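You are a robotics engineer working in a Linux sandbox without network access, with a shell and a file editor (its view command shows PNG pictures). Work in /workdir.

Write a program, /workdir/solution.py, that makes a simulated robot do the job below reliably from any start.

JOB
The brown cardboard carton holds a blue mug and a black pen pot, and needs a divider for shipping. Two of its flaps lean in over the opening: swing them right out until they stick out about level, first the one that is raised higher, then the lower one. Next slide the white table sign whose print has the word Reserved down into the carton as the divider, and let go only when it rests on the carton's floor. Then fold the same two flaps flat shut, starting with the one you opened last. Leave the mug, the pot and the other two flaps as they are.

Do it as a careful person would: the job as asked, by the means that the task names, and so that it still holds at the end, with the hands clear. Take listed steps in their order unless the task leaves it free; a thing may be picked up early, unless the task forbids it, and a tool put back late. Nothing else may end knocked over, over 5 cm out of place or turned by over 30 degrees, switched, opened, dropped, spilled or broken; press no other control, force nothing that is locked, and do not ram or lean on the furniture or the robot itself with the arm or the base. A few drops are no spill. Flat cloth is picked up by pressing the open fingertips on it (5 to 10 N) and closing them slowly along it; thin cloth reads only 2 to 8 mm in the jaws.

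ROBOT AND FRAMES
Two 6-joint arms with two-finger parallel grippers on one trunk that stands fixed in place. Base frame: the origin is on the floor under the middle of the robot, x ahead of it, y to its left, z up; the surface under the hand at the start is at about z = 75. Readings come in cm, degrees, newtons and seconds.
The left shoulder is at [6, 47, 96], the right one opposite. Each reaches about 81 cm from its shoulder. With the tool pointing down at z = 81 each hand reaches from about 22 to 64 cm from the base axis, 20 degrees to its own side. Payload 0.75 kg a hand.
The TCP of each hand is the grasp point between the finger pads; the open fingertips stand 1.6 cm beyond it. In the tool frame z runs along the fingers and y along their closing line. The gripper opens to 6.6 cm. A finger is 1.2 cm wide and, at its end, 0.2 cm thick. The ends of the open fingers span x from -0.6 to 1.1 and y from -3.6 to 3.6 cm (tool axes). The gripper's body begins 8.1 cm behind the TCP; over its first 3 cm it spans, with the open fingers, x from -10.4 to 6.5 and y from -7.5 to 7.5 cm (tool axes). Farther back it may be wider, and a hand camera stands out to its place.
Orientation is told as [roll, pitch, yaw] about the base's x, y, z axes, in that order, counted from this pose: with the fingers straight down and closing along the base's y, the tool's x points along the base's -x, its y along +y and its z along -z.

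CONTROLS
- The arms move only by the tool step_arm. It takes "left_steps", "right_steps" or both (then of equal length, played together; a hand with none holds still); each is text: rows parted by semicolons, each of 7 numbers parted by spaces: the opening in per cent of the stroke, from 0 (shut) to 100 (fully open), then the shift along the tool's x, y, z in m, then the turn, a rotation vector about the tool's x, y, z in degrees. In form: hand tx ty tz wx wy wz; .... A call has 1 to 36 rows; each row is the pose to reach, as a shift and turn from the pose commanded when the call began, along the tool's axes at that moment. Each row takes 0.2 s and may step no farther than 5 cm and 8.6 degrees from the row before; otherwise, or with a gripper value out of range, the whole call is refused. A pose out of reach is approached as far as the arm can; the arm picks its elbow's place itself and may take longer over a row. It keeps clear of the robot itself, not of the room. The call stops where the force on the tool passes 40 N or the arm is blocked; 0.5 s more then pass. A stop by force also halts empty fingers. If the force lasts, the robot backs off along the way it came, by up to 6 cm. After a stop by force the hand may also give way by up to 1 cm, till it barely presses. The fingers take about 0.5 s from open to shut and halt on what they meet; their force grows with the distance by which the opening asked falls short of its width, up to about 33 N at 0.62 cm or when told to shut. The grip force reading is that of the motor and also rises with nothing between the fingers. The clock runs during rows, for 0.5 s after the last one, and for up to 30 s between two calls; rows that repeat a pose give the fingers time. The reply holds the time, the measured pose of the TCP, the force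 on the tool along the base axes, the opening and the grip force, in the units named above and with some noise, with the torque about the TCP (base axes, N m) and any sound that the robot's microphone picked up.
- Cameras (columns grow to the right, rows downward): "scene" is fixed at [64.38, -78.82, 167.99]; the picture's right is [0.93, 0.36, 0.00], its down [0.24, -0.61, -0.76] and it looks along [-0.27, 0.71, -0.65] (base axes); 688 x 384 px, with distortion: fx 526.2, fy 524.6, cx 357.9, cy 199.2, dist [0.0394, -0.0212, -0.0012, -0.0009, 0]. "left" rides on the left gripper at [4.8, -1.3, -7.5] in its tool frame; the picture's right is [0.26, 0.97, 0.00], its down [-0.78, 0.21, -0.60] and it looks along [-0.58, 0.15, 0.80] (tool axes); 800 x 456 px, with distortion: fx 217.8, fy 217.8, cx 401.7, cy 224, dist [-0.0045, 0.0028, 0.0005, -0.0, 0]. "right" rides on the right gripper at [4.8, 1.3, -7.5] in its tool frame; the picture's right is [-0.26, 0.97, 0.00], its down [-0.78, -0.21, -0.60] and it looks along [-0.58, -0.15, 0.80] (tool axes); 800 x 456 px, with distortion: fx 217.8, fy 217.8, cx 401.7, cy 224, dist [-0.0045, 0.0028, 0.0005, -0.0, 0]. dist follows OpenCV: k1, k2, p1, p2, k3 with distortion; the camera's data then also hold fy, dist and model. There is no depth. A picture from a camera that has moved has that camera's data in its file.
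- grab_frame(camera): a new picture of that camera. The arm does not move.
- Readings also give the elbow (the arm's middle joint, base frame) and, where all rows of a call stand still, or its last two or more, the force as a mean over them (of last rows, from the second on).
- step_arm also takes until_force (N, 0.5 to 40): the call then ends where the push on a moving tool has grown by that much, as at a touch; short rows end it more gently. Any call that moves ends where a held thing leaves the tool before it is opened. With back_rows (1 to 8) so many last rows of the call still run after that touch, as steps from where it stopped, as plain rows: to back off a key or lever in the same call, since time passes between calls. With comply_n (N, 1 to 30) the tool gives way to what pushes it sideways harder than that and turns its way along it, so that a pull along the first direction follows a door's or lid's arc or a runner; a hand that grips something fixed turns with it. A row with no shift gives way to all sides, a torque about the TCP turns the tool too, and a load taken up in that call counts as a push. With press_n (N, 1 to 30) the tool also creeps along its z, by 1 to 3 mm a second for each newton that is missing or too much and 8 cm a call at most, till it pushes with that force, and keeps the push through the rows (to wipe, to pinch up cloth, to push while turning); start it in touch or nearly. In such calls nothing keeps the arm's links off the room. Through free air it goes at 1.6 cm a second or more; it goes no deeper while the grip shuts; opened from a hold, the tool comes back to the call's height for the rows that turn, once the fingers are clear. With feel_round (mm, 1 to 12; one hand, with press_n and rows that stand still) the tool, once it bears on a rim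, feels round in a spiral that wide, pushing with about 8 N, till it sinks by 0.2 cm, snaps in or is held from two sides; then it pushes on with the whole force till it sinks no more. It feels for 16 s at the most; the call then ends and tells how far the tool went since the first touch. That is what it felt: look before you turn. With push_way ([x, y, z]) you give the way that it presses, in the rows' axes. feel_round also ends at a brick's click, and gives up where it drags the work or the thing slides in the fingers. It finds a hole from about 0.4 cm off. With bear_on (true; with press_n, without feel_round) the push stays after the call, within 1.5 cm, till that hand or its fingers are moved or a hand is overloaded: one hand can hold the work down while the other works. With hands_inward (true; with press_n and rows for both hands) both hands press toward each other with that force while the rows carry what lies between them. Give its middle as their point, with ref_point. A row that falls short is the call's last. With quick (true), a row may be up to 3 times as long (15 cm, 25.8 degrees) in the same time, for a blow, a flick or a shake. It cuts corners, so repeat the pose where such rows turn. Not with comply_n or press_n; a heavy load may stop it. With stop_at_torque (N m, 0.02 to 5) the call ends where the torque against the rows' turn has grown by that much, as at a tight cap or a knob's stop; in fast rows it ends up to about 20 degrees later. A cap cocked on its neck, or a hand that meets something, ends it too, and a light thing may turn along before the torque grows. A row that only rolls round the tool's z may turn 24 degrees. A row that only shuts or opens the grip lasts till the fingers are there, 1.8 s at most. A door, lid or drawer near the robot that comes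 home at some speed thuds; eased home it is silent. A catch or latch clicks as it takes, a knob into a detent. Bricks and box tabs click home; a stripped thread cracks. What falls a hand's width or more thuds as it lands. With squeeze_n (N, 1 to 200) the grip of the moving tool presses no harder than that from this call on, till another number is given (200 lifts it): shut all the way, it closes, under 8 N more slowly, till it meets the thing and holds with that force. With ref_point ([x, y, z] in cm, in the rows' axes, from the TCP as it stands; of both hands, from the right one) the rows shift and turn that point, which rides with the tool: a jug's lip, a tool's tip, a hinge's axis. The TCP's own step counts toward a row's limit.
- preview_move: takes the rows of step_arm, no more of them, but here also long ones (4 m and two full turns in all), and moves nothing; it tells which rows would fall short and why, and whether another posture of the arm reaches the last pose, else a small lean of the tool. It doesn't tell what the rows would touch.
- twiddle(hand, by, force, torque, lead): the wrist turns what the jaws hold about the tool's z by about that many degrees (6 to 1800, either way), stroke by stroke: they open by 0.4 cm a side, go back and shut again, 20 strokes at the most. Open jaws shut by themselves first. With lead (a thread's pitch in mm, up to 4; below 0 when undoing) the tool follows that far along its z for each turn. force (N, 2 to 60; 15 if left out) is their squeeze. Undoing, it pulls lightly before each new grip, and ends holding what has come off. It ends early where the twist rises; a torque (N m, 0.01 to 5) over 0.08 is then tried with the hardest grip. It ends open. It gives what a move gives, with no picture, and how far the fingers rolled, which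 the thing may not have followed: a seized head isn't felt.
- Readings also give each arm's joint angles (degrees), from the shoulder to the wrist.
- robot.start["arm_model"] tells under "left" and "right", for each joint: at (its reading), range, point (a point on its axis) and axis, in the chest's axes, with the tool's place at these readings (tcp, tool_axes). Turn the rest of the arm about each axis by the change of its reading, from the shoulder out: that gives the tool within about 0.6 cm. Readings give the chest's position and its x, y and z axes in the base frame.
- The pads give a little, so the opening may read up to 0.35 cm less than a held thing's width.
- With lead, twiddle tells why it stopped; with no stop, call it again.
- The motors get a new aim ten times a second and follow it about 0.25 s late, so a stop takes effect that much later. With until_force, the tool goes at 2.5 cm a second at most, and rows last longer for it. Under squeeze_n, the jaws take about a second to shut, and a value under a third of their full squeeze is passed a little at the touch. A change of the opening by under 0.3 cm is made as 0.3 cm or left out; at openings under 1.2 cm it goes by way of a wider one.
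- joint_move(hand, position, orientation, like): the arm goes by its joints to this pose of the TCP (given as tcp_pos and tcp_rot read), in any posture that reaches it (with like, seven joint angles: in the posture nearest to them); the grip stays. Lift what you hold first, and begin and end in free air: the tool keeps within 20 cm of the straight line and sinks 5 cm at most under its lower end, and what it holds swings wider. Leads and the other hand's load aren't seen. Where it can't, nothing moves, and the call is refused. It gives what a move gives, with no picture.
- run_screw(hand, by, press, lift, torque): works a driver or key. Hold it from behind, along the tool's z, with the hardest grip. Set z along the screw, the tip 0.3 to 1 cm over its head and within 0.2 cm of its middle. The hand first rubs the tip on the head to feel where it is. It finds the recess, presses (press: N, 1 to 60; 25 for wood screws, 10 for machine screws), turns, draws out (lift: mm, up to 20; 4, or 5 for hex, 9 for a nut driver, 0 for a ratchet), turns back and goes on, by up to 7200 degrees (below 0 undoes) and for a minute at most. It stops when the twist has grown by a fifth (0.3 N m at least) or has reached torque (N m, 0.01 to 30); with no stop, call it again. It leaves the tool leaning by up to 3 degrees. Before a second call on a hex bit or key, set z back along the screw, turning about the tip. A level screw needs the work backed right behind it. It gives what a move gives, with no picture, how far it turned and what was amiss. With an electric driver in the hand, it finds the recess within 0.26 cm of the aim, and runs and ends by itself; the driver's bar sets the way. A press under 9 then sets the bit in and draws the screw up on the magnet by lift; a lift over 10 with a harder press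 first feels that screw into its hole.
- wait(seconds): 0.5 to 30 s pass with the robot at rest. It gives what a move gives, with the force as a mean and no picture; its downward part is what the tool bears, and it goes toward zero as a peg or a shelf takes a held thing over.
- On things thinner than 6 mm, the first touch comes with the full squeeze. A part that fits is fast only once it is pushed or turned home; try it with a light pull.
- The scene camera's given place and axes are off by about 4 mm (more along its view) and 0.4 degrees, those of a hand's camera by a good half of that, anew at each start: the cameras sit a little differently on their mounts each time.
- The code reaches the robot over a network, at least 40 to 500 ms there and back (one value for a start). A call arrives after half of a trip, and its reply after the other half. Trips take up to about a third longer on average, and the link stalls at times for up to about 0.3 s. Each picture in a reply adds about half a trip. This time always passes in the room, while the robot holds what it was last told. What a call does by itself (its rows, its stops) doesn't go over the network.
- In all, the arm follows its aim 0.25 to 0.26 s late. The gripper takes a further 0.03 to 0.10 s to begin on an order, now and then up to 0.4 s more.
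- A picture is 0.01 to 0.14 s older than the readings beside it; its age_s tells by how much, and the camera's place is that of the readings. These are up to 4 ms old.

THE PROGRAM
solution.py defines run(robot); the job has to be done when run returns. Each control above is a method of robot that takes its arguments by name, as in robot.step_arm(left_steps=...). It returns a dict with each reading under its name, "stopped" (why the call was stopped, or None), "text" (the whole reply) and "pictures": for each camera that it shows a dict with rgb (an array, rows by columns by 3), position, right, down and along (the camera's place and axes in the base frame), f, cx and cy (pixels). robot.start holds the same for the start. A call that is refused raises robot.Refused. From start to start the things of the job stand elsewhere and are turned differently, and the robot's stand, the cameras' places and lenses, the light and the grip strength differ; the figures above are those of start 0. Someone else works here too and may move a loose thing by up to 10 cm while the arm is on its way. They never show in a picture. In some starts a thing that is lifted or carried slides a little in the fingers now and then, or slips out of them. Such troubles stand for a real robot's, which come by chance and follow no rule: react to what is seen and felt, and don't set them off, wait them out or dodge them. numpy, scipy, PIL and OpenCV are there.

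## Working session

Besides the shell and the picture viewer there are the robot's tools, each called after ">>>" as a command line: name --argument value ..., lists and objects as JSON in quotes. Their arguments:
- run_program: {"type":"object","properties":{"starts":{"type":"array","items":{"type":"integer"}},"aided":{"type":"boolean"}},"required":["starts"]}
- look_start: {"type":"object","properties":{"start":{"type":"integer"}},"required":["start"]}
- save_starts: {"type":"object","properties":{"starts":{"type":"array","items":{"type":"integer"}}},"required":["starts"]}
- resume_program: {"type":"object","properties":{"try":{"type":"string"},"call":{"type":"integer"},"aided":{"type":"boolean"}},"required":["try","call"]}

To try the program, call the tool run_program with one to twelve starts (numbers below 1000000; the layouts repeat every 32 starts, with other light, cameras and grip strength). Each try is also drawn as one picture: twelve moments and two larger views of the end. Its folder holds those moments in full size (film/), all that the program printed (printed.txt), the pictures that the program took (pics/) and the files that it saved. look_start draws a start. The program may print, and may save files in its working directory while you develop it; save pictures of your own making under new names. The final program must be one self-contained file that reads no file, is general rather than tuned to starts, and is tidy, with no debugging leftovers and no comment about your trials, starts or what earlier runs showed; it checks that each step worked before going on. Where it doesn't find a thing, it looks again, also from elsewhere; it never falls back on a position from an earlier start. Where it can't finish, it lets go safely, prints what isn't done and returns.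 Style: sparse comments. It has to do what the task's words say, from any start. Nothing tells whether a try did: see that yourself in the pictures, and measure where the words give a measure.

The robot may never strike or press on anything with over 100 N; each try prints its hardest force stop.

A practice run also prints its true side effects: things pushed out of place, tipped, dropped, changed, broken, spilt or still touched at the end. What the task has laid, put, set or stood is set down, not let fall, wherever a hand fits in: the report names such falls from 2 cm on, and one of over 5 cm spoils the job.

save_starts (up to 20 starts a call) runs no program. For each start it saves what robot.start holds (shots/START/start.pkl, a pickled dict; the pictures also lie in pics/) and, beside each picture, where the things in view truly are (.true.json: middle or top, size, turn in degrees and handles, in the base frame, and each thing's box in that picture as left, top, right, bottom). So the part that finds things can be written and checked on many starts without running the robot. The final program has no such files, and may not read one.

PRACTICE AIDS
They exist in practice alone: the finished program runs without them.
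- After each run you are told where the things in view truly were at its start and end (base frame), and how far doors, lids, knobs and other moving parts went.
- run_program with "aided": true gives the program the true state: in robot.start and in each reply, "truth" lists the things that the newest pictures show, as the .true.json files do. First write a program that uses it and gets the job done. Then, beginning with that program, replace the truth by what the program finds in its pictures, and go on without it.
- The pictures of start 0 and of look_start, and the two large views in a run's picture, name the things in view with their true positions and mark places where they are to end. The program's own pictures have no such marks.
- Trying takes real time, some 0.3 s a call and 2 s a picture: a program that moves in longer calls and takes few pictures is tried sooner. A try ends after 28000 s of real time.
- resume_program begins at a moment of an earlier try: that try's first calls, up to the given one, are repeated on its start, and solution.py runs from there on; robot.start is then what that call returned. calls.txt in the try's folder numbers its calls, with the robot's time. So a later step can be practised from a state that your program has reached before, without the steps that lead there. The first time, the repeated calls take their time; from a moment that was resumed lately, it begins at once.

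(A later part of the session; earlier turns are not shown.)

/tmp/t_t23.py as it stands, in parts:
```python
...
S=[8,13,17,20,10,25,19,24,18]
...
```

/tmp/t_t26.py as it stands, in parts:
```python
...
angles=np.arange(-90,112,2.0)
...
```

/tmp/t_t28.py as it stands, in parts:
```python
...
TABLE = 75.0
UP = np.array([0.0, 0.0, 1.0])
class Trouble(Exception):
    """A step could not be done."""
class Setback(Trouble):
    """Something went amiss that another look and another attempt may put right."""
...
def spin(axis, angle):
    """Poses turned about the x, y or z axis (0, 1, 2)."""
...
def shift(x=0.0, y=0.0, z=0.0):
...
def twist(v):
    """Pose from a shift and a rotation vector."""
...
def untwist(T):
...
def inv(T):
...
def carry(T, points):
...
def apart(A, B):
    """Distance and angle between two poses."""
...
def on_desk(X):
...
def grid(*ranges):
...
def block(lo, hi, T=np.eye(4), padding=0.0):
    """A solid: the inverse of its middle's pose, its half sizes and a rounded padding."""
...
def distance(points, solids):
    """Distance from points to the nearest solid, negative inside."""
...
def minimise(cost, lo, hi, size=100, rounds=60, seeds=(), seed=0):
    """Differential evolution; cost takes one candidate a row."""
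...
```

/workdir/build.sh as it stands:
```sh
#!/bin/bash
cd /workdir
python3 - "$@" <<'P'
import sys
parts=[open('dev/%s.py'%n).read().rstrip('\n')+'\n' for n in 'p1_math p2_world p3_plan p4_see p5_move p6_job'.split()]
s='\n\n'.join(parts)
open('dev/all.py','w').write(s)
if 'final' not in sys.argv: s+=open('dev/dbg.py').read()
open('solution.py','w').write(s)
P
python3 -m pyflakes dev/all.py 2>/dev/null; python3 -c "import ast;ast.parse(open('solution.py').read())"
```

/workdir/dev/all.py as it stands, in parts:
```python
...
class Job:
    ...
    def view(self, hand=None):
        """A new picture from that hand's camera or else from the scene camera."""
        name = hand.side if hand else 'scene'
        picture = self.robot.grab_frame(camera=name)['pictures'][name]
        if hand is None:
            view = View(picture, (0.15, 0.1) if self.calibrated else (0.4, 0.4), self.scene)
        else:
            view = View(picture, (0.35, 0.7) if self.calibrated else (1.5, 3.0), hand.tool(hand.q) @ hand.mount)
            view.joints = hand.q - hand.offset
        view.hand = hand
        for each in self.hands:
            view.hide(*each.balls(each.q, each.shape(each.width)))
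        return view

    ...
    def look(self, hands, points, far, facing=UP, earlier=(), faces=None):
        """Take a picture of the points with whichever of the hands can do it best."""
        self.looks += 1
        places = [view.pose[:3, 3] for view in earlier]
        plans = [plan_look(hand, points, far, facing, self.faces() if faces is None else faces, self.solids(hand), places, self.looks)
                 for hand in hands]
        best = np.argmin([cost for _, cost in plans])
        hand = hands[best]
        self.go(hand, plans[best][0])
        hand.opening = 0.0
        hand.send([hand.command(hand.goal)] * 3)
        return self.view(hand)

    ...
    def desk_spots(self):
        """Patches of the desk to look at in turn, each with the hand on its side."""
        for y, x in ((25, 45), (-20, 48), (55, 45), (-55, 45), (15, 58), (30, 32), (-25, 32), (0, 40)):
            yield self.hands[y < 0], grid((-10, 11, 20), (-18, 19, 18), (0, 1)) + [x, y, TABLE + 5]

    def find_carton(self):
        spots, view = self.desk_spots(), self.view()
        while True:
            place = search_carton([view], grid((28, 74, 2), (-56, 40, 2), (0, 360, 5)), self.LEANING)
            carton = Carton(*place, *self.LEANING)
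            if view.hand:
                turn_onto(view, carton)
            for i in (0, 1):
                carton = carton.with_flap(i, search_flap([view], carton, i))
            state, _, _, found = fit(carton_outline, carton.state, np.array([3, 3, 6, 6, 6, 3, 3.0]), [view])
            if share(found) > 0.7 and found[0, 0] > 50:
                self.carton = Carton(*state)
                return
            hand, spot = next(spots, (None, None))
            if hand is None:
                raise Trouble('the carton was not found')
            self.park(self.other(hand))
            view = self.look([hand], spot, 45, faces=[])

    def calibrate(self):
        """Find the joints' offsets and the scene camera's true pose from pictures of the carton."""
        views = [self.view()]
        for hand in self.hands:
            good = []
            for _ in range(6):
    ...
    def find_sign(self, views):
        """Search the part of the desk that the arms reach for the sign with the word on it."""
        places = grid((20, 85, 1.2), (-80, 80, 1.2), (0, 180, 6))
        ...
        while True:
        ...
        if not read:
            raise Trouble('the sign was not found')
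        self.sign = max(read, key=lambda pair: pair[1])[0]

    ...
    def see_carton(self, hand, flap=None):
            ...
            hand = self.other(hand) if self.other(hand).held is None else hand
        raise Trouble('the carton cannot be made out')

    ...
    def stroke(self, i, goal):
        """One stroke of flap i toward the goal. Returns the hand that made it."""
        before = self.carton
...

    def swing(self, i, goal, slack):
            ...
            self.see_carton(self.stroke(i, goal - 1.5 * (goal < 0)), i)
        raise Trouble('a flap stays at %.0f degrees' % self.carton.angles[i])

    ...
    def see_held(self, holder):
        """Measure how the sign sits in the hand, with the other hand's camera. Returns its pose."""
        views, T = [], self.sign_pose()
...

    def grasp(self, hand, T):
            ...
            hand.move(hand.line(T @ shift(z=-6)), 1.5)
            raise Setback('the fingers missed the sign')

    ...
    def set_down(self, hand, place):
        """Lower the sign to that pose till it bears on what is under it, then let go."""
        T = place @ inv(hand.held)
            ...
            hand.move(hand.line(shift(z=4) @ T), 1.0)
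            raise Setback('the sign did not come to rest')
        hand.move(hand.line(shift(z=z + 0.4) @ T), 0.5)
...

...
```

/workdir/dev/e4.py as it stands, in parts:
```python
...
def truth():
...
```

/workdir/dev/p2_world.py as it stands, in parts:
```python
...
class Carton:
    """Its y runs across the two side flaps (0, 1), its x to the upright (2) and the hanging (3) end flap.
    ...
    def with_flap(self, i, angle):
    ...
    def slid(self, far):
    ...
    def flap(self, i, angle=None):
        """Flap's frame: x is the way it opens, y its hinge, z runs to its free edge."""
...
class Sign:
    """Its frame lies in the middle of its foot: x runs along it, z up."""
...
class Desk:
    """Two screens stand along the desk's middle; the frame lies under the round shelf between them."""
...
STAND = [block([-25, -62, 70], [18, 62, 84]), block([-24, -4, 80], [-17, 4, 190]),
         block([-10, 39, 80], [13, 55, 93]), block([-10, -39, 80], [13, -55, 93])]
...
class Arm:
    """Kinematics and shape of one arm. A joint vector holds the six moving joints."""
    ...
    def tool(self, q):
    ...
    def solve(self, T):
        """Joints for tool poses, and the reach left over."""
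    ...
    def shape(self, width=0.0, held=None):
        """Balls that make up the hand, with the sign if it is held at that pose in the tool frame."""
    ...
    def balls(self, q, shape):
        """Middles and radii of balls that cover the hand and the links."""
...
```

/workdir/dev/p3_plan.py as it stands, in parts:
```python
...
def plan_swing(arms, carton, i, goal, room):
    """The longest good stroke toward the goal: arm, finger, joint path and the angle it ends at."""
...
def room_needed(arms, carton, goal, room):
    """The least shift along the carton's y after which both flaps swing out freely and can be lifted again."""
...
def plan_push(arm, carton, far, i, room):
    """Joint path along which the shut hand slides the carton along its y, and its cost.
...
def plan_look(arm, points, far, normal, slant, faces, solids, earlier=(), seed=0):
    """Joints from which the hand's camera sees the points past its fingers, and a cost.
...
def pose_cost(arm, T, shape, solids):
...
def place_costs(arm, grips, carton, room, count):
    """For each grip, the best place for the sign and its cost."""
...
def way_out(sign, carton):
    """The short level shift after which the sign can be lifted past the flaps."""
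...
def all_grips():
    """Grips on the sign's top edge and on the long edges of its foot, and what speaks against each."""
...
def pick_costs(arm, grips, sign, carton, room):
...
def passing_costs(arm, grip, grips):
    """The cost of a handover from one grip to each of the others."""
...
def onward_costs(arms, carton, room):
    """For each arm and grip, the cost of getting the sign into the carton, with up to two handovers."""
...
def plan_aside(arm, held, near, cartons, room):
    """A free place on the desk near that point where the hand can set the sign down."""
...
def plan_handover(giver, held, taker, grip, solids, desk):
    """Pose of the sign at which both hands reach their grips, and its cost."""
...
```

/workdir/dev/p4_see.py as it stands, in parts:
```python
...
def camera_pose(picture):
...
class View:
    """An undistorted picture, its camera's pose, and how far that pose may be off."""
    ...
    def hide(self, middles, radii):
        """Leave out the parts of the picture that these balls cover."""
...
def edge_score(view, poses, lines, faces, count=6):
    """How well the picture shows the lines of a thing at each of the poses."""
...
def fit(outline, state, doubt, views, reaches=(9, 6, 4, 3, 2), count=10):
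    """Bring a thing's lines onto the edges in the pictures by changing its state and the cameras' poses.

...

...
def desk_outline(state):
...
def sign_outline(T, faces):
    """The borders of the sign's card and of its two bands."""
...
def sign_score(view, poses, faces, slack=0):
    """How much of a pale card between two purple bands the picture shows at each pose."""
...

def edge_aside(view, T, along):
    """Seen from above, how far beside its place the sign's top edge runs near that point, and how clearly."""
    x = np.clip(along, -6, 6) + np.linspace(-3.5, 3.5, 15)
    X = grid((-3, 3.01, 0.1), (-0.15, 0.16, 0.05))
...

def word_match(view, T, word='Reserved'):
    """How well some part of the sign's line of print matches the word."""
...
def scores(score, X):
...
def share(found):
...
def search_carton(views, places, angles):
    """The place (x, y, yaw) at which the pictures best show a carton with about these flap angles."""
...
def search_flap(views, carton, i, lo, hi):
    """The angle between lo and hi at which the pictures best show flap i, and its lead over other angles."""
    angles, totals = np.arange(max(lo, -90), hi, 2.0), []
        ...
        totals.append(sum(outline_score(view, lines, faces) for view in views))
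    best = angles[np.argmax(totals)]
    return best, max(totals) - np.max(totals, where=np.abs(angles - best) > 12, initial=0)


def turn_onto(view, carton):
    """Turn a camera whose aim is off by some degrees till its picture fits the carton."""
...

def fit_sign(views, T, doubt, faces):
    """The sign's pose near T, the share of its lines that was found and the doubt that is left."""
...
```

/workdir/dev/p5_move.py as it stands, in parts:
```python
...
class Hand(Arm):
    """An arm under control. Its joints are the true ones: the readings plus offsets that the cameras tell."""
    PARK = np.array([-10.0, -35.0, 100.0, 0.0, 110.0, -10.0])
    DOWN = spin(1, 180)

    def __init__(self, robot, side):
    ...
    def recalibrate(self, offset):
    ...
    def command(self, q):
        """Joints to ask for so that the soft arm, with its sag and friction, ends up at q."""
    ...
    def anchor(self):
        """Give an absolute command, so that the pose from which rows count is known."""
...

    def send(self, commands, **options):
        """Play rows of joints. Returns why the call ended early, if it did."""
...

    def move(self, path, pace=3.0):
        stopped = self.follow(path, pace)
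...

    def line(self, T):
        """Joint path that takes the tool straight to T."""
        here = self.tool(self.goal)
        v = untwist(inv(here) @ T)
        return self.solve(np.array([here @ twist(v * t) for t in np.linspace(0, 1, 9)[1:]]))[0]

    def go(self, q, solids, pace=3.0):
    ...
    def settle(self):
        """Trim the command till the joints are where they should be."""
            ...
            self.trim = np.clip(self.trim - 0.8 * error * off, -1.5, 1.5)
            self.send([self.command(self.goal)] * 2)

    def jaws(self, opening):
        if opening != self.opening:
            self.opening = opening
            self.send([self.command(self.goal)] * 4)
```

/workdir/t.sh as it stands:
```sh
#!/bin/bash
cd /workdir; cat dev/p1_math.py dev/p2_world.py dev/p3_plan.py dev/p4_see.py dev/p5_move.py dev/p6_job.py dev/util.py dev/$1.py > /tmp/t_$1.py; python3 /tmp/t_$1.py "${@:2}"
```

View /tmp/m.png

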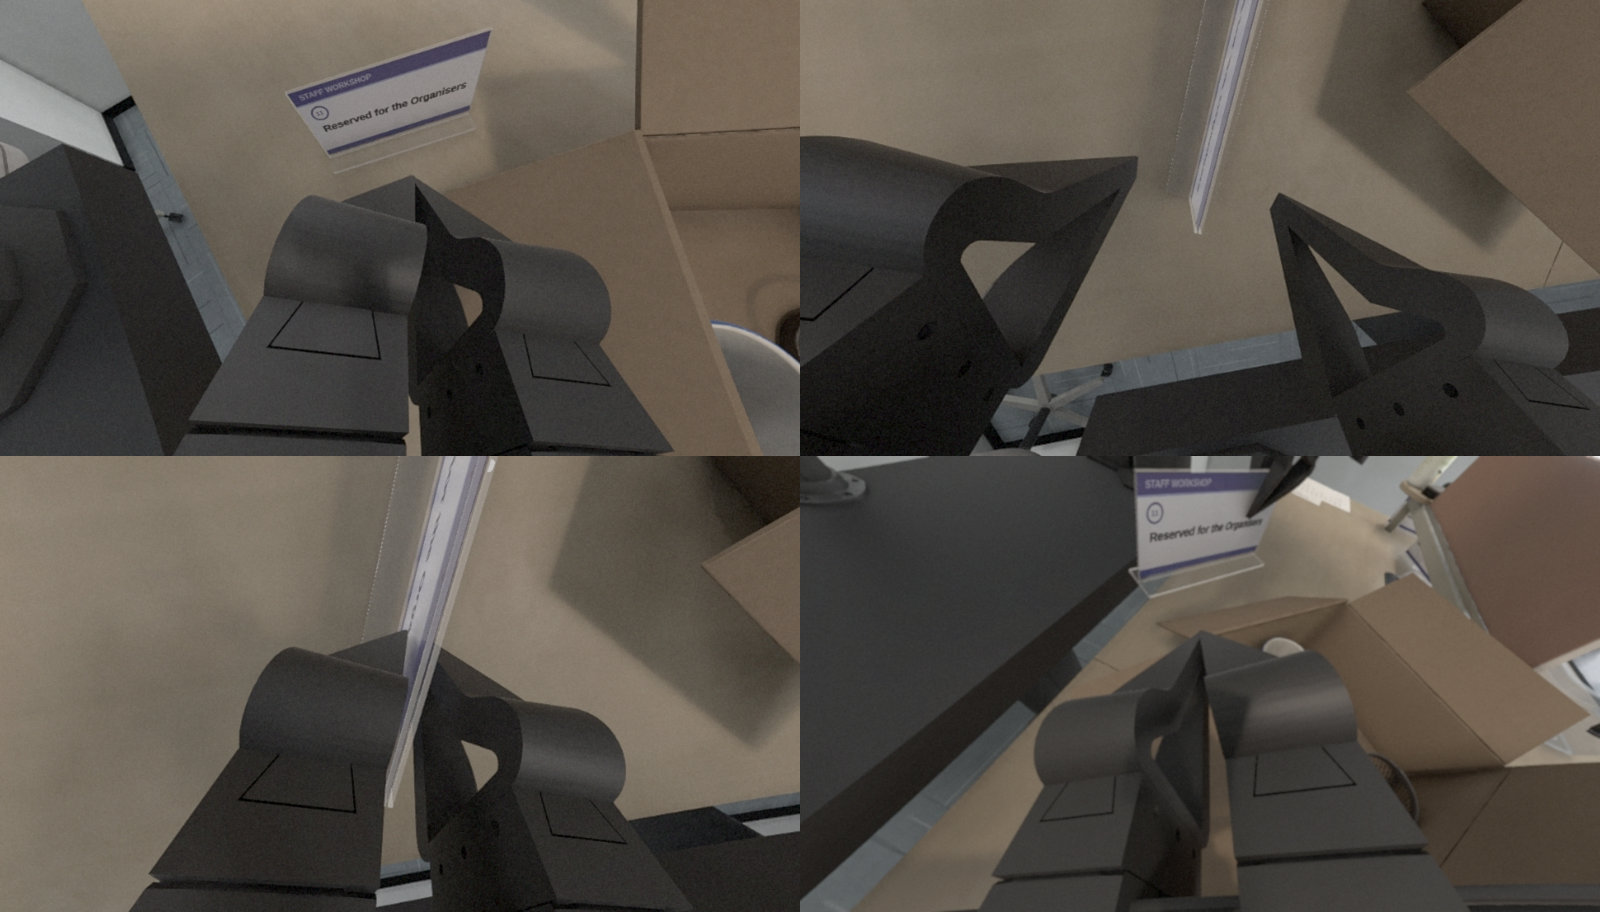

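```bash
cd /workdir && python3 - <<'E'
p=open('dev/p5_move.py').read()
a=p.index('    def send(self'); b=p.index('    def move(self')
p=p[:a]+'''    def lost(self):
        return self.held is not None and self.width < self.EMPTY

    def send(self, commands):
        """Play rows of joints. Returns why the call ended early, if it did."""
        poses = self.tool(np.array(commands))
        rows = ['%.1f %.5f %.5f %.5f %.3f %.3f %.3f' % (100 * self.opening / self.OPEN, *v[:3] / 100, *v[3:])
                for v in map(untwist, inv(self.aim) @ poses)]
        reply = self.robot.step_arm(**{self.side + '_steps': ';'.join(rows)})
        self.read(reply)
        self.aim = poses[-1]
        if reply['stopped'] or 'out of reach' in reply['text']:
            self.aim, self.goal, self.way, self.trim = self.reading, self.q, np.zeros(6), np.zeros(6)
            return reply['stopped'] or 'a pose was out of reach'
        return 'the sign slipped out' if self.lost() else None

    def play(self, path, pace):
        T = self.tool(path)
        far, turn = np.transpose([apart(a, b) for a, b in zip(T, T[1:])])
        time = np.max([far / pace, turn / min(5.0, 2.2 * pace + 0.5), np.abs(np.diff(path, axis=0)).max(1) / 7], 0)
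        time = np.r_[0, np.cumsum(time + 1e-6)]
        beats = np.linspace(0, time[-1], int(np.ceil(time[-1])) + 1)[1:]
        steps = np.transpose([np.interp(beats, time, joint) for joint in path.T])
        for k in range(0, len(steps), 28):
            commands = []
            for q in steps[k:k + 28]:
                self.way += np.clip((q - self.goal) / 0.15, np.maximum(-1 - self.way, -1.2), np.minimum(1 - self.way, 1.2))
                self.goal = q
                commands.append(self.command(q))
            stopped = self.send(commands)
            if stopped:
                return stopped

    def follow(self, path, pace=3.0):
        """Go along a joint path by about pace cm a row. If stopped, back off along it and return why."""
        path = np.vstack([self.goal, path])
        stopped = self.play(path, pace)
        if stopped:
            came = path[:max(1, np.abs(path - self.q).sum(1).argmin())][::-1]
            near = np.linalg.norm((self.tool(came) - self.tool(self.q))[:, :3, 3], axis=1) < 5
            if not self.lost():
                self.play(np.vstack([self.q, came[:np.cumprod(near).sum() + 1]]), 1.5)
            self.anchor()
        return stopped

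'''+p[b:]
p=p.replace("    DOWN = spin(1, 180)\n","    DOWN, EMPTY = spin(1, 180), 0.12\n")
p=p.replace('''    def line(self, T):
        """Joint path that takes the tool straight to T."""
        here = self.tool(self.goal)
        v = untwist(inv(here) @ T)
        return self.solve(np.array([here @ twist(v * t) for t in np.linspace(0, 1, 9)[1:]]))[0]
''','''    def glide(self, T, pace):
        """Take the tool straight to T."""
        here = self.tool(self.goal)
        v = untwist(inv(here) @ T)
        self.move(self.solve(np.array([here @ twist(v * t) for t in np.linspace(0, 1, 9)[1:]]))[0], pace)
''')
p=p.replace('''            self.send([self.command(self.goal)] * 2)

    def jaws(self, opening):
        if opening != self.opening:
            self.opening = opening
            self.send([self.command(self.goal)] * 4)''','''            self.stay(2)

    def stay(self, rows):
        stopped = self.send([self.command(self.goal)] * rows)
        if stopped:
            self.anchor()
            raise Setback('the %s arm was stopped: %s' % (self.side, stopped))

    def jaws(self, opening):
        if opening != self.opening:
            self.opening = opening
            self.stay(4)''')
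open('dev/p5_move.py','w').write(p)
E
cat > dev/p6_job.py <<'E'
# ---------------------------------------------------------------- the job

class Scene:
    """What is known about the desk, and the looking that keeps it up to date."""
    LEANING = (-45, -45, 3, 128)   # the flaps as the job describes them, to begin a search from
    LEGIBLE = 0.55

    def __init__(self, robot):
        self.robot = robot
        self.hands = [Hand(robot, 'left'), Hand(robot, 'right')]
        self.scene, self.calibrated = camera_pose(robot.start['pictures']['scene']), False
        self.carton = self.desk = self.sign = self.home = None
        self.looks, self.touched = 0, False

    def other(self, hand):
        return self.hands[hand is self.hands[0]]

    def holder(self):
        return next((hand for hand in self.hands if hand.held is not None), None)

    def free_hands(self, point):
        """The empty hands that could look at the point, the nearer one first."""
        hands = sorted((hand for hand in self.hands if hand.held is None), key=lambda hand: np.linalg.norm(point - hand.shoulder))
        return hands[:1] + [hand for hand in hands[1:] if np.linalg.norm(point - hand.shoulder) < 95]

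    def sign_pose(self):
        holder = self.holder()
        return self.sign if holder is None else holder.tool(holder.q) @ holder.held

    def room(self):
        """Obstacles other than the carton and the sign; what has not been seen yet is given a wide berth."""
        if self.desk is None:
            return STAND + [block([64, -200, 0], [200, 200, 110]), block([0, -200, 0], [200, 200, 86 if self.carton else 104])]
        return STAND + self.desk.solids()

    def sign_solids(self):
        T = self.sign_pose()
        return [block([0, -200, 0], [200, 200, TABLE + Sign.HEIGHT])] if T is None else Sign.solids(T)

    def solids(self, hand):
        solids, other = self.room() + (self.carton.solids() if self.carton else []), self.other(hand)
        if hand.held is None:
            solids += self.sign_solids()
        if self.carton and np.abs(other.goal - other.offset - Hand.PARK).max() > 10:
            solids += other.solids()
        return solids

    def faces(self, without=None):
        return self.carton.faces(without) + (self.desk.faces() if self.desk else [])

    def go(self, hand, q):
        hand.go(q, self.solids(hand), 3.0 if hand.held is None else 2.0)

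    def park(self, hand):
        if hand.held is None:
            self.go(hand, Hand.PARK + hand.offset)

    def view(self, hand=None):
        """A new picture from that hand's camera or else from the scene camera."""
        name = hand.side if hand else 'scene'
        picture = self.robot.grab_frame(camera=name)['pictures'][name]
        if hand is None:
            view = View(picture, (0.15, 0.1) if self.calibrated else (0.4, 0.4), self.scene)
        else:
            view = View(picture, (0.35, 0.7) if self.calibrated else (1.5, 3.0), hand.tool(hand.q) @ hand.mount)
            view.joints = hand.q - hand.offset
        view.hand = hand
        for each in self.hands:
            view.hide(*each.balls(each.q, each.shape(each.width)))
        return view

    def look(self, hands, points, far, normal=UP, slant=(0, 41), faces=(), earlier=()):
        """Take a picture of the points with whichever of the hands can do it best."""
        self.looks += 1
        places = [view.pose[:3, 3] for view in earlier]
        plans = [plan_look(hand, points, far, normal, slant, faces, self.solids(hand), places, self.looks) for hand in hands]
        best = np.argmin([cost for _, cost in plans])
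        hand = hands[best]
        self.go(hand, plans[best][0])
        hand.opening = 0.0
        hand.stay(3)
        return self.view(hand)

    def look_at_carton(self, hand, earlier=()):
        return self.look([hand], carry(self.carton.pose, grid((-12, 13, 24), (-12, 13, 24), (6, 19, 12))), 45, earlier=earlier)

    def look_at_flap(self, hand, i, earlier):
        frame = self.carton.flap(i)
        return self.look([hand], carry(frame, grid((0, 1), (-13, 14, 13), (3, 14, 10))), 38, frame[:3, 0], (41, 70),
                         self.faces(i), earlier)

    def look_at_sign(self, hands, T, earlier, far=26):
        return self.look(hands, carry(T, grid((-10, 11, 10), (0, 1), (1.5, 11, 8.5))), far, T[:3, 1], (0, 41), self.faces(), earlier)

    def desk_spots(self):
        """Patches of the desk to look at in turn, each with the hand on its side."""
        for y, x in ((25, 45), (-20, 48), (55, 45), (-55, 45), (15, 58), (30, 32), (-25, 32), (0, 40)):
            yield self.hands[y < 0], grid((-10, 11, 20), (-18, 19, 18), (0, 1)) + [x, y, TABLE + 5]

    # ---- the carton and the desk

    def find_carton(self):
        spots, view = self.desk_spots(), self.view()
        while True:
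            place = search_carton([view], grid((28, 74, 2), (-56, 40, 2), (0, 360, 5)), self.LEANING)
            carton = Carton(*place, *self.LEANING)
            if view.hand:
                turn_onto(view, carton)
            state, _, _, found = fit(carton_outline, search_leaning([view], carton).state, np.array([3, 3, 6, 6, 6, 3, 3.0]), [view])
            if share(found) > 0.7 and found[0, 0] > 50:
                self.carton = Carton(*state)
                return
            hand, spot = next(spots, (None, None))
            if hand is None:
                raise Trouble('the carton was not found')
            self.park(self.other(hand))
            view = self.look([hand], spot, 45)

    def carton_views(self):
        """Pictures of the carton from all three cameras, each with the pose from which it fits."""
        views = [self.view()]
        for hand in self.hands:
            taken = []
            while len(taken) < 6 and sum(view.hand is hand for view in views) < 3:
                view = self.look_at_carton(hand, taken)
                taken.append(view)
                turn_onto(view, self.carton)
                _, _, (view.pose,), found = fit(carton_outline, self.carton.state, np.array([1e-3] * 3 + [2] * 4), [view])
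                if share(found) > 0.7 and found[0, 0] > 35:
                    views.append(view)
                    self.carton = search_leaning(views, self.carton)
            self.park(hand)
            if not self.still_there(views[0]):
                raise Setback('the carton was moved')
            if not any(view.hand is hand for view in views):
                raise Setback('the %s camera does not show the carton' % hand.side)
        return views

    def still_there(self, before):
        states = [fit(carton_outline, self.carton.state, np.array([1.5, 1.5, 3, 2, 2, 2, 2]), [view]) for view in (before, self.view())]
        return np.abs(states[0][0] - states[1][0])[:2].max() < 1.0 and share(states[1][3]) > share(states[0][3]) - 0.15

    def calibrate(self, views):
        """Find the joints' offsets and the scene camera's true pose from pictures of the carton."""
        views[0].doubt = np.repeat([1.5, 1.5], 3)
        state, _, cameras, _ = fit(carton_outline, self.carton.state, np.array([1e-3] * 3 + [3] * 4), views, (6, 4, 3, 2))
        rim = shift(z=Carton.HEIGHT)
        measured = inv(np.array(cameras)) @ Carton(*state).pose @ rim
        doubt = np.r_[3, 3, 3, [0.4] * 6, [0.6, 0.6, 0.6, 3, 3, 3] * 2]

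        def poses(x):
            offsets = dict(zip(self.hands, x[9:].reshape(2, 6)))
            return [view.hand.tool(view.joints + offsets[view.hand]) @ view.hand.mount if view.hand
                    else self.scene @ twist(x[3:9]) for view in views]

        def misfit(x):
            expected = inv(np.array(poses(x))) @ on_desk(state[:3] + x[:3]) @ rim
            errors = np.array([untwist(T) for T in inv(measured) @ expected]) / [0.4, 0.4, 0.4, 0.9, 0.9, 0.9]
            return np.r_[x / doubt, (errors / (1 + (errors / 3) ** 2) ** 0.25).ravel()]

        x = least_squares(misfit, 0 * doubt).x
        for view, pose in zip(views, poses(x)):
            view.pose, view.doubt = pose, np.repeat([0.35, 0.7], 3)
        for hand, offset in zip(self.hands, x[9:].reshape(2, 6)):
            hand.recalibrate(offset)
        self.carton = Carton(*state[:3] + x[:3], *state[3:])
        self.scene = views[0].pose = self.carton.pose @ rim @ inv(measured[0])
        self.calibrated, self.home = True, self.carton.state[:2]

    def find_desk(self, views):
        lines, _, faces = desk_outline([0, 0, 0])
        places = grid((60, 110, 1.0), (-70, 10, 1.0), (0, 1))
        totals = scores(lambda X: sum(edge_score(view, on_desk(X) @ shift(z=-TABLE), lines, faces) for view in views), places)
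        self.desk = Desk(*fit(desk_outline, places[totals.argmax()], np.array([2, 2, 0.5]), views, (5, 4, 3))[0])

    def adopt(self, carton):
        """Take over a new measurement. Where someone else has put the carton is where it belongs."""
        moved = carton.state[:2] - self.carton.state[:2]
        if not self.touched and np.hypot(*moved) > 2.5:
            self.home = self.home + moved
        self.carton, self.touched = carton, False

    def unmoved(self, hand=None):
        """A glance at the carton. Returns whether it is where it was."""
        seen = track_carton([self.view()] + ([self.view(hand)] if hand else []), self.carton)
        if seen and (np.abs(seen.state - self.carton.state)[:3] > [1.5, 1.5, 4]).any():
            return False
        return bool(seen or hand)

    def see_carton(self, hand, flap=None, span=None):
        """Measure the carton anew; a flap that has been swung is sought over that span of angles."""
        views = []
        for attempt in range(6):
            by_flap = flap is not None and attempt % 3 < 2
            views.append(self.look_at_flap(hand, flap, views) if by_flap else self.look_at_carton(hand, views))
            if attempt or not by_flap:
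                seen = track_carton(views + [self.view()], self.carton, flap, span)
                if seen and (attempt >= 3 or np.abs(seen.angles - self.carton.angles).max() < 12):
                    return self.adopt(seen)
            if attempt in (1, 3) and self.other(hand).held is None:
                self.park(hand)
                hand = self.other(hand)
        raise Setback('the carton cannot be made out')

    # ---- the sign

    def sign_candidates(self, views, places, rests):
        """Poses of signs in the pictures, the clearest first."""
        poses = (on_desk(places)[:, None] @ rests).reshape(-1, 4, 4)
        middles = (poses @ shift(z=Sign.HEIGHT / 2))[:, :3, 3]
        free = distance(middles + 2 * UP, self.carton.solids()) > 1
        poses, middles, faces = poses[free], middles[free], self.faces()
        totals = scores(lambda T: sum(np.maximum(sign_score(view, T, faces, 3), -0.5) for view in views), poses)
        for _ in range(3):
            best = totals.argmax()
            if totals[best] < 1.0:
                return
            totals[np.linalg.norm(middles - middles[best], axis=1) < 9] = -9
            T, found, _ = fit_resting(views, poses[best], faces)
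            if found > 0.6:
                yield T

    def inspect_sign(self, T, rests, legible):
        """Look at a sign from close by. Returns its pose and how well it shows the word."""
        views, match = [], 0.0
        for _ in range(3):
            view = self.look_at_sign(self.free_hands(T[:3, 3]), T, views)
            views.append(view)
            near = grid((-12, 13, 1.2), (-12, 13, 1.2), (0, 180, 6)) + [*T[:2, 3], 0]
            for T in self.sign_candidates([view], near, rests):
                T, found, left = fit_resting(views + [self.view()], T, self.faces())
                match = max(match, word_match(view, T))
                if found > 0.75 and left[:2].max() < 0.8 and match >= legible:
                    return T, match
                break
            self.park(self.other(view.hand))
        return (T, match) if match else (None, 0.0)

    def find_sign(self, views, rests):
        """Search the part of the desk that the arms reach for the sign with the word on it."""
        places = grid((20, 85, 1.2), (-80, 80, 1.2), (0, 180, 6))
        places = places[(places[:, 0] < self.desk.pose[0, 3] - 3) & (np.hypot(places[:, 0], np.abs(places[:, 1]) - 47) < 82)]
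        spots, read = self.desk_spots(), []
        while True:
            for T in self.sign_candidates(views, places, rests):
                if all(apart(T, known)[0] > 8 for known, _ in read):
                    T, match = self.inspect_sign(T, rests, self.LEGIBLE)
                    if match >= self.LEGIBLE:
                        return T
                    if T is not None:
                        read.append((T, match))
            hand, spot = next(spots, (None, None))
            if hand is None:
                break
            self.park(self.other(hand))
            views = [self.view(), self.look([hand], spot, 40, faces=self.faces())]
        if not any(match > 0.4 for _, match in read):
            raise Trouble('the sign was not found')
        return max(read, key=lambda pair: pair[1])[0]

    def see_sign(self):
        """Measure where the sign rests, and search for it if it is not there."""
        last, self.sign = self.sign, None
        if last is not None:
            self.sign = self.inspect_sign(last, Sign.RESTS[:1], 0)[0]
        if self.sign is None:
            self.sign = self.find_sign([self.view()], Sign.RESTS)

    def see_held(self, holder):
        """Measure how the sign sits in the hand, with the other hand's camera."""
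        views, T = [], self.sign_pose()
        for doubt in (1.5, 4.0, 4.0):
            views.append(self.look_at_sign([self.other(holder)], T, views, 30))
            seen, found, left = fit_sign(views + [self.view()], T, (doubt, 0.45, 1.5, 1.5, 5.5 + doubt, 1.5), self.faces())
            if found > 0.7 and left[4] < 2.5:
                break
        if found > 0.5:
            holder.held = inv(holder.tool(holder.q)) @ seen

    def survey(self):
        self.carton = None
        for hand in self.hands:
            hand.anchor()
            self.park(hand)
        self.find_carton()
        views = self.carton_views()
        self.calibrate(views)
        self.find_desk(views)
        self.sign = self.find_sign(views, Sign.RESTS[:1])


class Job(Scene):
    OPEN, SHUT = 95.0, -91.5
    HOPELESS = 25   # a plan that costs more would hit something or fall short

    def glance(self):
        if not self.unmoved():
            self.see_carton(self.free_hands(self.carton.pose[:3, 3])[0])

    def approach(self, hand, opening, q):
        """Bring the hand to a place next to the carton. Returns whether the carton is still as planned for."""
        self.park(self.other(hand))
        hand.jaws(opening)
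        planned = self.carton.state
        self.glance()
        if np.abs(self.carton.state - planned)[:2].max() > 1.0:
            return False
        self.park(self.other(hand))
        hand.jaws(opening)
        self.go(hand, q)
        hand.settle()
        if self.unmoved(hand):
            return True
        self.see_carton(hand)
        return False

    # ---- the flaps

    def stroke(self, i, goal):
        """One stroke of flap i toward the goal."""
        cost, hand, finger, path, end = plan_swing(self.hands, self.carton, i, goal, self.room() + self.sign_solids())
        if cost > self.HOPELESS:
            raise Setback('no hand gets at the flap')
        if not self.approach(hand, Arm.OPEN * abs(finger), path[0]):
            return
        begin, self.touched = self.carton.angles[i], True
        gentle = np.argmax(np.linspace(begin, end, len(path) - 2) < -76) + 1 if end < -80 else len(path) - 3
        if hand.follow(path[1:gentle], 1.5) if gentle > 1 else None:
            end = np.interp(np.abs(path - hand.q).sum(1).argmin(), [1, len(path) - 2], [begin, end])
        elif not hand.follow(path[gentle:-1], 0.15 if end < -80 else 0.4):
            hand.follow(path[-1:], 1.0)
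        self.carton = self.carton.with_flap(i, max(end, -90))
        self.see_carton(hand, i, (min(begin, end) - 15, max(begin, end) + 20))

    def swing(self, i, goal):
        idle = 0
        while idle < 4:
            left = (goal - self.carton.angles[i]) * np.sign(goal)
            if left < 4.5:
                return
            self.stroke(i, goal)
            idle += left - (goal - self.carton.angles[i]) * np.sign(goal) < 8
        if (goal - self.carton.angles[i]) * np.sign(goal) > (30 if goal > 0 else 8):
            raise Trouble('a flap stays at %.0f degrees' % self.carton.angles[i])

    # ---- the carton

    def slide(self, far, slack):
        """Slide the carton along its y till it is that far from its home."""
        for _ in range(4):
            left = far - (self.carton.state[:2] - self.home) @ self.carton.pose[:2, 1]
            if abs(left) < slack:
                return
            room = self.room() + self.sign_solids() * (not self.divided())
            plans = [(*plan_push(hand, self.carton, left, i, room), hand) for hand in self.hands for i in (0, 1)
                     if i != (left > 0) or self.carton.angles[i] > -80]
            path, cost, hand = min(plans, key=lambda plan: plan[1])
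            if cost > self.HOPELESS:
                raise Setback('no hand can slide the carton')
            if self.approach(hand, 0.0, path[0]):
                before, divided, self.touched = self.carton, self.divided(), True
                if not hand.follow(path[1:-1], 0.5):
                    self.carton = before.slid(left)
                    hand.follow(path[-1:], 1.0)
                self.see_carton(hand)
                if divided:
                    self.sign = self.carton.pose @ inv(before.pose) @ self.sign

    def make_room(self, far):
        """Slide the carton by that much, after taking the sign out of its way."""
        cartons = [self.carton.slid(part * far) for part in np.linspace(0, 1, 5)]
        gaps = [distance(carry(self.sign, Sign.BALLS[:, :3]), carton.solids()).min() for carton in cartons]
        if self.holder() or min(gaps) < min(gaps[0] - 0.5, 2.0):
            self.pick(0)
            self.set_aside([cartons[0], cartons[-1].with_flap(0, self.OPEN).with_flap(1, self.OPEN)])
        self.slide(far, 1.0)

    # ---- the sign

    def divided(self):
        """Whether the sign stands across the carton, between the mug and the pot."""
        if self.sign is None or self.holder():
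            return False
        T = inv(self.carton.pose) @ self.sign
        return (np.abs(T[:3, 3]) < [4.5, 5, 2]).all() and abs(T[1, 0]) > 0.8 and T[2, 2] > 0.95

    def take(self, hand, T, grip):
        """Take hold of the sign, which is at about T. Returns its pose."""
        opening = Sign.opening(T) if self.holder() is None else Arm.OPEN
        hand.jaws(opening)
        self.go(hand, hand.solve(T @ grip @ shift(z=-6))[0])
        hand.settle()
        if grip[2, 2] < -0.3:
            aside, clear = edge_aside(self.view(hand), T, grip[0, 3])
            if clear > 0.15:
                T = T @ shift(y=aside)
                hand.glide(T @ grip @ shift(z=-5), 1.0)
            elif self.holder() is None:
                raise Setback('the sign is not under the hand')
        hand.glide(T @ grip, 1.0)
        hand.settle()
        hand.jaws(0.0)
        if not Hand.EMPTY < hand.width < 1.0:
            hand.jaws(opening)
            hand.glide(T @ grip @ shift(z=-6), 1.5)
            raise Setback('the fingers missed the sign')
        return T

    def pick(self, onward):
        """Pick the sign up by the grip that is best with these onward costs."""
        if self.holder():
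            return
        grips, own = all_grips()
        cost = [pick_costs(hand, grips, self.sign, self.carton, self.room()) for hand in self.hands] + np.maximum(onward, own)
        which, best = np.unravel_index(cost.argmin(), cost.shape)
        if cost.min() > 3 * self.HOPELESS:
            raise Setback('no hand gets at the sign')
        hand = self.hands[which]
        self.park(self.other(hand))
        self.sign = self.take(hand, self.sign, grips[best])
        hand.held = inv(hand.tool(hand.q)) @ self.sign
        hand.glide(shift(z=0.6) @ hand.tool(hand.goal), 0.5)
        hand.glide(way_out(self.sign, self.carton) @ hand.tool(hand.goal), 1.0)
        hand.glide(shift(z=2.5) @ hand.tool(hand.goal), 1.0)

    def next_grip(self, hand, onward):
        """The grip by which the other hand should take the sign over, if that is better than keeping it."""
        grip, grips = inv(hand.held), all_grips()[0]
        passed = passing_costs(hand, grip, grips) + onward[1 - self.hands.index(hand)]
        if passed.min() < place_costs(hand, grip[None], self.carton, self.room(), 500)[1][0]:
            return grips[passed.argmin()]

    def hand_over(self, giver, onward):
        taker = self.other(giver)
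        self.park(taker)
        for measured in (False, True, True):
            grip = self.next_grip(giver, onward)
            if grip is None:
                return
            if measured and pose_cost(taker, self.sign_pose() @ grip, taker.shape(Arm.OPEN), self.room() + self.carton.solids()) < 8:
                break
            T, cost = plan_handover(giver, giver.held, taker, grip, self.room() + self.carton.solids(), self.desk)
            self.go(giver, giver.solve(T @ inv(giver.held))[0])
            self.see_held(giver)
        T = self.take(taker, self.sign_pose(), grip)
        giver.held, taker.held = None, inv(taker.tool(taker.q)) @ T
        giver.jaws(4.0)
        giver.glide(giver.tool(giver.goal) @ shift(z=-6), 1.5)

    def set_down(self, hand, place):
        """Lower the sign to that pose till it bears on what is under it, then let go."""
        T = place @ inv(hand.held)
        self.go(hand, hand.solve(shift(z=4) @ T)[0])
        hand.settle()
        hand.glide(shift(z=3) @ T, 0.5)
        heights = [hand.tool(hand.q)[2, 3] - T[2, 3]]
        for step, z in enumerate(np.arange(2.5, -4, -0.5), 1):
            hand.glide(shift(z=z) @ T, 0.5)
            heights.append(hand.tool(hand.q)[2, 3] - T[2, 3])
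            if heights[-1] - heights[0] + 0.5 * step > 0.8 and heights[-2] - heights[-1] < 0.3:
                break
        else:
            hand.glide(shift(z=4) @ T, 1.0)
            raise Setback('the sign did not come to rest')
        hand.glide(shift(z=z + 0.4) @ T, 0.5)
        grip, hand.held = inv(hand.held), None
        self.sign = at_rest(place)
        hand.jaws(3.5)
        hand.glide(shift(z=heights[-1]) @ T @ shift(z=-5.5), 1.0)
        if grip[2, 2] < -0.3 and edge_aside(self.view(hand), self.sign, grip[0, 3])[1] < 0.15:
            self.see_sign()

    def set_aside(self, cartons):
        hand = self.holder()
        self.set_down(hand, plan_aside(hand, hand.held, self.sign_pose()[:3, 3], cartons, self.room()))

    def place_sign(self):
        onward = onward_costs(self.hands, self.carton, self.room())
        if not self.holder():
            self.see_sign()
            if self.divided():
                return
            self.pick(onward)
        for _ in range(4):
            hand = self.holder()
            if self.next_grip(hand, onward) is None:
                self.see_held(hand)
                if self.next_grip(hand, onward) is None:
                    break
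            self.hand_over(hand, onward)
        hand = self.holder()
        self.glance()
        self.park(self.other(hand))
        places, costs = place_costs(hand, inv(hand.held)[None], self.carton, self.room(), 3000)
        if costs[0] > 2 * self.HOPELESS:
            self.set_aside([self.carton])
            raise Setback('the sign sits badly in the hand')
        self.set_down(hand, places[0])
        if not self.divided():
            raise Setback('the sign does not stand in the carton')

    # ---- the whole

    def recover(self):
        """Bring what is known up to date after a setback."""
        for hand in self.hands:
            if hand.lost():
                self.sign, hand.held = None, None
        if self.calibrated:
            self.touched = True
            self.see_carton(self.free_hands(self.carton.pose[:3, 3])[0])
            if self.sign is None:
                self.see_sign()

    def insist(self, step, *args):
        for attempt in range(6):
            try:
                if attempt:
                    self.recover()
                return step(*args)
            except Setback as setback:
                print('Setback: %s.' % setback)
        raise Trouble('it went wrong again and again')

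    def open_flaps(self):
        far = room_needed(self.hands, self.carton, self.OPEN, self.room())
        self.order = np.argsort(-self.carton.angles[:2])
        for i in self.order:
            if far and i == (far < 0):
                self.insist(self.make_room, far)
            self.insist(self.swing, i, self.OPEN)

    def shut_flaps(self):
        for i in self.order[::-1]:
            self.insist(self.swing, i, self.SHUT)

    def withdraw(self):
        if self.holder():
            self.set_aside([self.carton])
        for hand in self.hands:
            self.park(hand)

    def run(self):
        steps = [('finding the things', lambda: self.insist(self.survey)),
                 ('opening the flaps', self.open_flaps),
                 ('standing the sign in the carton', lambda: self.insist(self.place_sign)),
                 ('shutting the flaps', self.shut_flaps),
                 ('sliding the carton back', lambda: self.insist(self.slide, 0, 2.0))]
        try:
            while steps:
                steps[0][1]()
                del steps[0]
        except (Trouble, self.robot.Refused) as trouble:
            print('Not done (%s): %s.' % (trouble, ', '.join(name for name, _ in steps)))
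        try:
            self.insist(self.withdraw)
        except (Trouble, self.robot.Refused) as trouble:
            print('The hands are not clear (%s).' % trouble)


def run(robot):
    Job(robot).run()
E
python3 - <<'E'
p=open('/workdir/dev/p4_see.py').read()
p=p.replace('''    """The angle between lo and hi at which the pictures best show flap i, and its lead over other angles."""''','''    """The carton with flap i at the angle between lo and hi at which the pictures best show it."""''')
p=p.replace('''    best = angles[np.argmax(totals)]
    return best, max(totals) - np.max(totals, where=np.abs(angles - best) > 12, initial=0)
''','''    return carton.with_flap(i, angles[np.argmax(totals)])


def search_leaning(views, carton):
    for i in (0, 1):
        carton = search_flap(views, carton, i, -85, -5)
    return carton


def track_carton(views, carton, flap=None, span=None):
    """The carton as the pictures show it, near where it was; None if they do not show it well."""
    best = None
    for far in (0, 13):
        guess = carton
        if far:
            near = grid((-far, far + 1, 1.5), (-far, far + 1, 1.5), (-32, 33, 4)) + carton.state[:3]
            guess = Carton(*search_carton(views, near, carton.angles), *carton.angles)
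        if flap is not None:
            guess = search_flap(views, guess, flap, *span)
        state, left, _, found = fit(carton_outline, guess.state, np.array([1.5, 1.5, 3, 4, 4, 2, 2.0]), views, (6, 4, 3, 2))
        if best is None or found[:, 0].sum() > 1.1 * best[2][:, 0].sum():
            best = state, left, found
        if share(found) > 0.78:
            break
    state, left, found = best
    if share(found) > 0.65 and found[:, 0].sum() > 40 and (flap is None or left[3 + flap] < 2.5):
        return Carton(*state)
''')
a=p.index('def fit_sign')
p=p[:a]+'''def fit_sign(views, T, doubt, faces, rest=np.eye(4)):
    """The sign's pose near T @ rest, the share of its lines that was found and the doubt, in T's axes, that is left."""
    loose = np.flatnonzero(np.asarray(doubt) > 0.5)
    span = 2.0 * np.asarray(doubt)[loose]

    def poses(X):
        V = np.zeros((len(X), 6))
        V[:, loose] = X
        return T @ shift(*V[:, :3].T) @ spin(2, V[:, 5]) @ spin(1, V[:, 4]) @ spin(0, V[:, 3])

    def cost(X):
        return 0.3 * ((X / span) ** 2).sum(1) - sum(sign_score(view, poses(X) @ rest, faces, 1) for view in views)

    start = poses(minimise(cost, -span, span, 60, 25, 0 * span)[0][None])[0]
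    helpful = [view for view in views if sign_score(view, start[None] @ rest, faces, 2)[0] > 0.8]
    if not helpful:
        return T @ rest, 0.0, np.asarray(doubt)
    state, left, cameras, found = fit(lambda v: sign_outline(T @ twist(v) @ rest, faces), untwist(inv(T) @ start),
                                      np.asarray(doubt, float), helpful, (5, 4, 3, 2))
    for view, camera in zip(helpful, cameras):
        view.fitted = camera
    return T @ twist(state) @ rest, share(found), left


def at_rest(T):
    """A place on the desk and the way of resting there that come nearest to the sign's pose T."""
    return on_desk(np.r_[T[:2, 3], np.degrees(np.arctan2(T[1, 0], T[0, 0]))]), Sign.RESTS[np.argmax(Sign.RESTS[:, 2, :3] @ T[2, :3])]


def fit_resting(views, T, faces):
    place, rest = at_rest(T)
    return fit_sign(views, place, (2.0, 2.0, 0.05, 0.1, 0.1, 6.0), faces, rest)
'''+p[p.index('\n\ndef edge_aside'):p.index('\n\ndef edge_aside')]
open('/workdir/dev/p4_see.py','w').write(p)
p=open('/workdir/dev/p6_job.py').read()
p=p.replace("self.sign = at_rest(place)","self.sign = np.matmul(*at_rest(place))")
open('/workdir/dev/p6_job.py','w').write(p)
E
cat > dev/dbg.py <<'E'


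# ---- development harness
import pickle, time, traceback, functools, builtins
np.set_printoptions(linewidth=200, precision=1, suppress=True)
LOG = open('log.txt', 'w'); BRIEF = []
def log(*a): builtins.print(*a, file=LOG, flush=True)
def print(*a): log(*a); BRIEF.append(' '.join(map(str, a)))
class Spy:
    def __init__(s, robot):
        s.r = robot; s.start = robot.start; s.Refused = robot.Refused; s.n = 0; s.t = 0; s.truth = {}; s.note(robot.start)
    def note(s, r):
        s.t = r.get('t', s.t)
        for t in r.get('truth', []) or []:
            if t['name'] == 'table sign' and t['centre'][0] > 78: continue
            s.truth[t['name']] = t
    def __getattr__(s, k):
        def call(**kw):
            s.n += 1
            try: r = getattr(s.r, k)(**kw)
            except s.Refused as e:
                print('REFUSED', s.n, k, str(e)[:200]); raise
            s.note(r)
            extra = [l for l in r['text'].split('\n') if not l.startswith(('t:', 'left_', 'right_', 'chest', 'left joints', 'right joints'))]
            if k != 'grab_frame' and (r['stopped'] or extra): print('!!', s.n, k, str(extra)[:150])
            return r
        return call
VIEWS = []; EVENTS = []; JOB = []
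def vs_truth(job):
    t = job.robot.truth; out = ''
    if 'carton near flap' in t and 'carton far flap' in t and job.carton:
        a, b = np.array(t['carton near flap']['pivot']), np.array(t['carton far flap']['pivot'])
        e = job.carton.state[:3] - [*((a + b) / 2)[:2], np.degrees(np.arctan2(*(b - a)[[1, 0]])) - 90]; e[2] = (e[2] + 180) % 360 - 180
        out += ' dC %s true %s' % (e, [t['carton %s flap' % k]['now'] for k in ('near', 'far', 'wall') if 'carton %s flap' % k in t])
    if 'table sign' in t and job.sign_pose() is not None:
        g = t['table sign']; S = job.sign_pose(); c = carry(S, np.array([[0, 0, 5.4]]))[0]
        out += ' dS %s yaw %.0f tilt %.0f/%s' % (c - g['centre'], (np.degrees(np.arctan2(S[1, 0], S[0, 0])) - g['yaw'] + 90) % 180 - 90, np.degrees(np.arccos(min(1, S[2, 2]))), g['tilt'])
    return out
def wrap(name):
    f = getattr(Job, name)
    @functools.wraps(f)
    def g(job, *a, **k):
        t0 = time.time(); r = 'raised'; JOB[:] = [job]
        try:
            r = f(job, *a, **k); return r
        finally:
            C = job.carton.state if job.carton else None
            show = r if isinstance(r, (bool, np.bool_, str)) else getattr(r, 'side', '')
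            log('%4d %4.0fs %s%s %s C %s%s [%.0fs]' % (job.robot.n, job.robot.t, name, tuple(round(x) for x in a if isinstance(x, (int, float, np.integer))), show, C, vs_truth(job), time.time() - t0))
            EVENTS.append(dict(n=job.robot.n, name=name, carton=C, sign=job.sign_pose(), desk=job.desk and job.desk.pose, offsets=[h.offset for h in job.hands], q=[h.q for h in job.hands], held=[h.held for h in job.hands], truth=dict(job.robot.truth), scene=job.scene, home=job.home))
            if name == 'calibrate': log('     offsets', [h.offset for h in job.hands], 'scene', untwist(inv(camera_pose(job.robot.start['pictures']['scene'])) @ job.scene), len(a[0]))
            if name == 'find_desk': log('     desk', job.desk.pose[:2, 3])
            if name == 'stroke': BRIEF.append('f%d>%.0f' % (a[0], job.carton.angles[a[0]]))
            if name in ('slide', 'hand_over', 'pick', 'set_down', 'set_aside'): BRIEF.append(name)
    setattr(Job, name, g)
for _n in [n for n in 'find_carton calibrate find_desk find_sign inspect_sign see_carton stroke slide see_held take pick hand_over set_down set_aside recover see_sign'.split() if hasattr(Job, n)]: wrap(_n)
_view = Job.view
def view(job, hand=None):
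    v = _view(job, hand)
    VIEWS.append(dict(n=job.robot.n, cam=hand.side if hand else 'scene', pose=v.pose, doubt=v.doubt, q=[h.q for h in job.hands], width=[h.width for h in job.hands], carton=job.carton and job.carton.state, sign=job.sign_pose(), truth=dict(job.robot.truth)))
    return v
Job.view = view
def spy(name, fmt):
    f = globals()[name]
    def g(*a, **k):
        r = f(*a, **k); log('       ', name, fmt(r, a)); return r
    globals()[name] = g
spy('word_match', lambda r, a: '%.2f' % r)
spy('edge_aside', lambda r, a: '%.2f %.2f' % r)
spy('room_needed', lambda r, a: r)
spy('track_carton', lambda r, a: '%d views %s' % (len(a[0]), r and r.state))
spy('fit_sign', lambda r, a: '%s share %.2f left %s' % (untwist(r[0]), r[1], r[2]))
spy('plan_swing', lambda r, a: 'cost %.1f %s finger %d to %.0f' % (r[0], r[1].side, r[2], r[4]))
spy('plan_push', lambda r, a: 'cost %.1f %s far %.1f flap %d' % (r[1], a[0].side, a[2], a[3]))
spy('plan_handover', lambda r, a: '%s cost %.1f' % (untwist(r[0]), r[1]))
spy('place_costs', lambda r, a: '%s %.1f' % (a[0].side, r[1].min()))
_run = run
def run(robot):
    s = Spy(robot)
    try: _run(s)
    except Exception: print(traceback.format_exc()[-900:])
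    finally:
        pickle.dump((VIEWS, EVENTS), open('log.pkl', 'wb'))
        builtins.print(' | '.join(BRIEF)[-1500:], '| %d calls %.0f s' % (s.n, s.t))
E
./build.sh; tail -30 dev/p4_see.py | head -5; grep -n "^def " dev/p4_see.py
```

```text
    loose = np.flatnonzero(np.asarray(doubt) > 0.5)
    span = 2.0 * np.asarray(doubt)[loose]

    def poses(X):
        V = np.zeros((len(X), 6))
3:def camera_pose(picture):
76:def in_sight(points, eye, faces):
87:def dots(lines, count):
94:def edge_score(view, poses, lines, faces, count=6):
106:def fit(outline, state, doubt, views, reaches=(9, 6, 4, 3, 2), count=10):
168:def carton_outline(state):
179:def desk_outline(state):
191:def sign_outline(T, faces):
200:def sign_score(view, poses, faces, slack=0):
223:def edge_aside(view, T, along):
234:def word_match(view, T, word='Reserved'):
255:def scores(score, X):
259:def share(found):
263:def search_carton(views, places, angles):
270:def outline_score(view, lines, faces, count=10):
284:def search_flap(views, carton, i, lo, hi):
293:def search_leaning(views, carton):
299:def track_carton(views, carton, flap=None, span=None):
319:def turn_onto(view, carton):
326:def fit_sign(views, T, doubt, faces, rest=np.eye(4)):
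350:def at_rest(T):
355:def fit_resting(views, T, faces):
```

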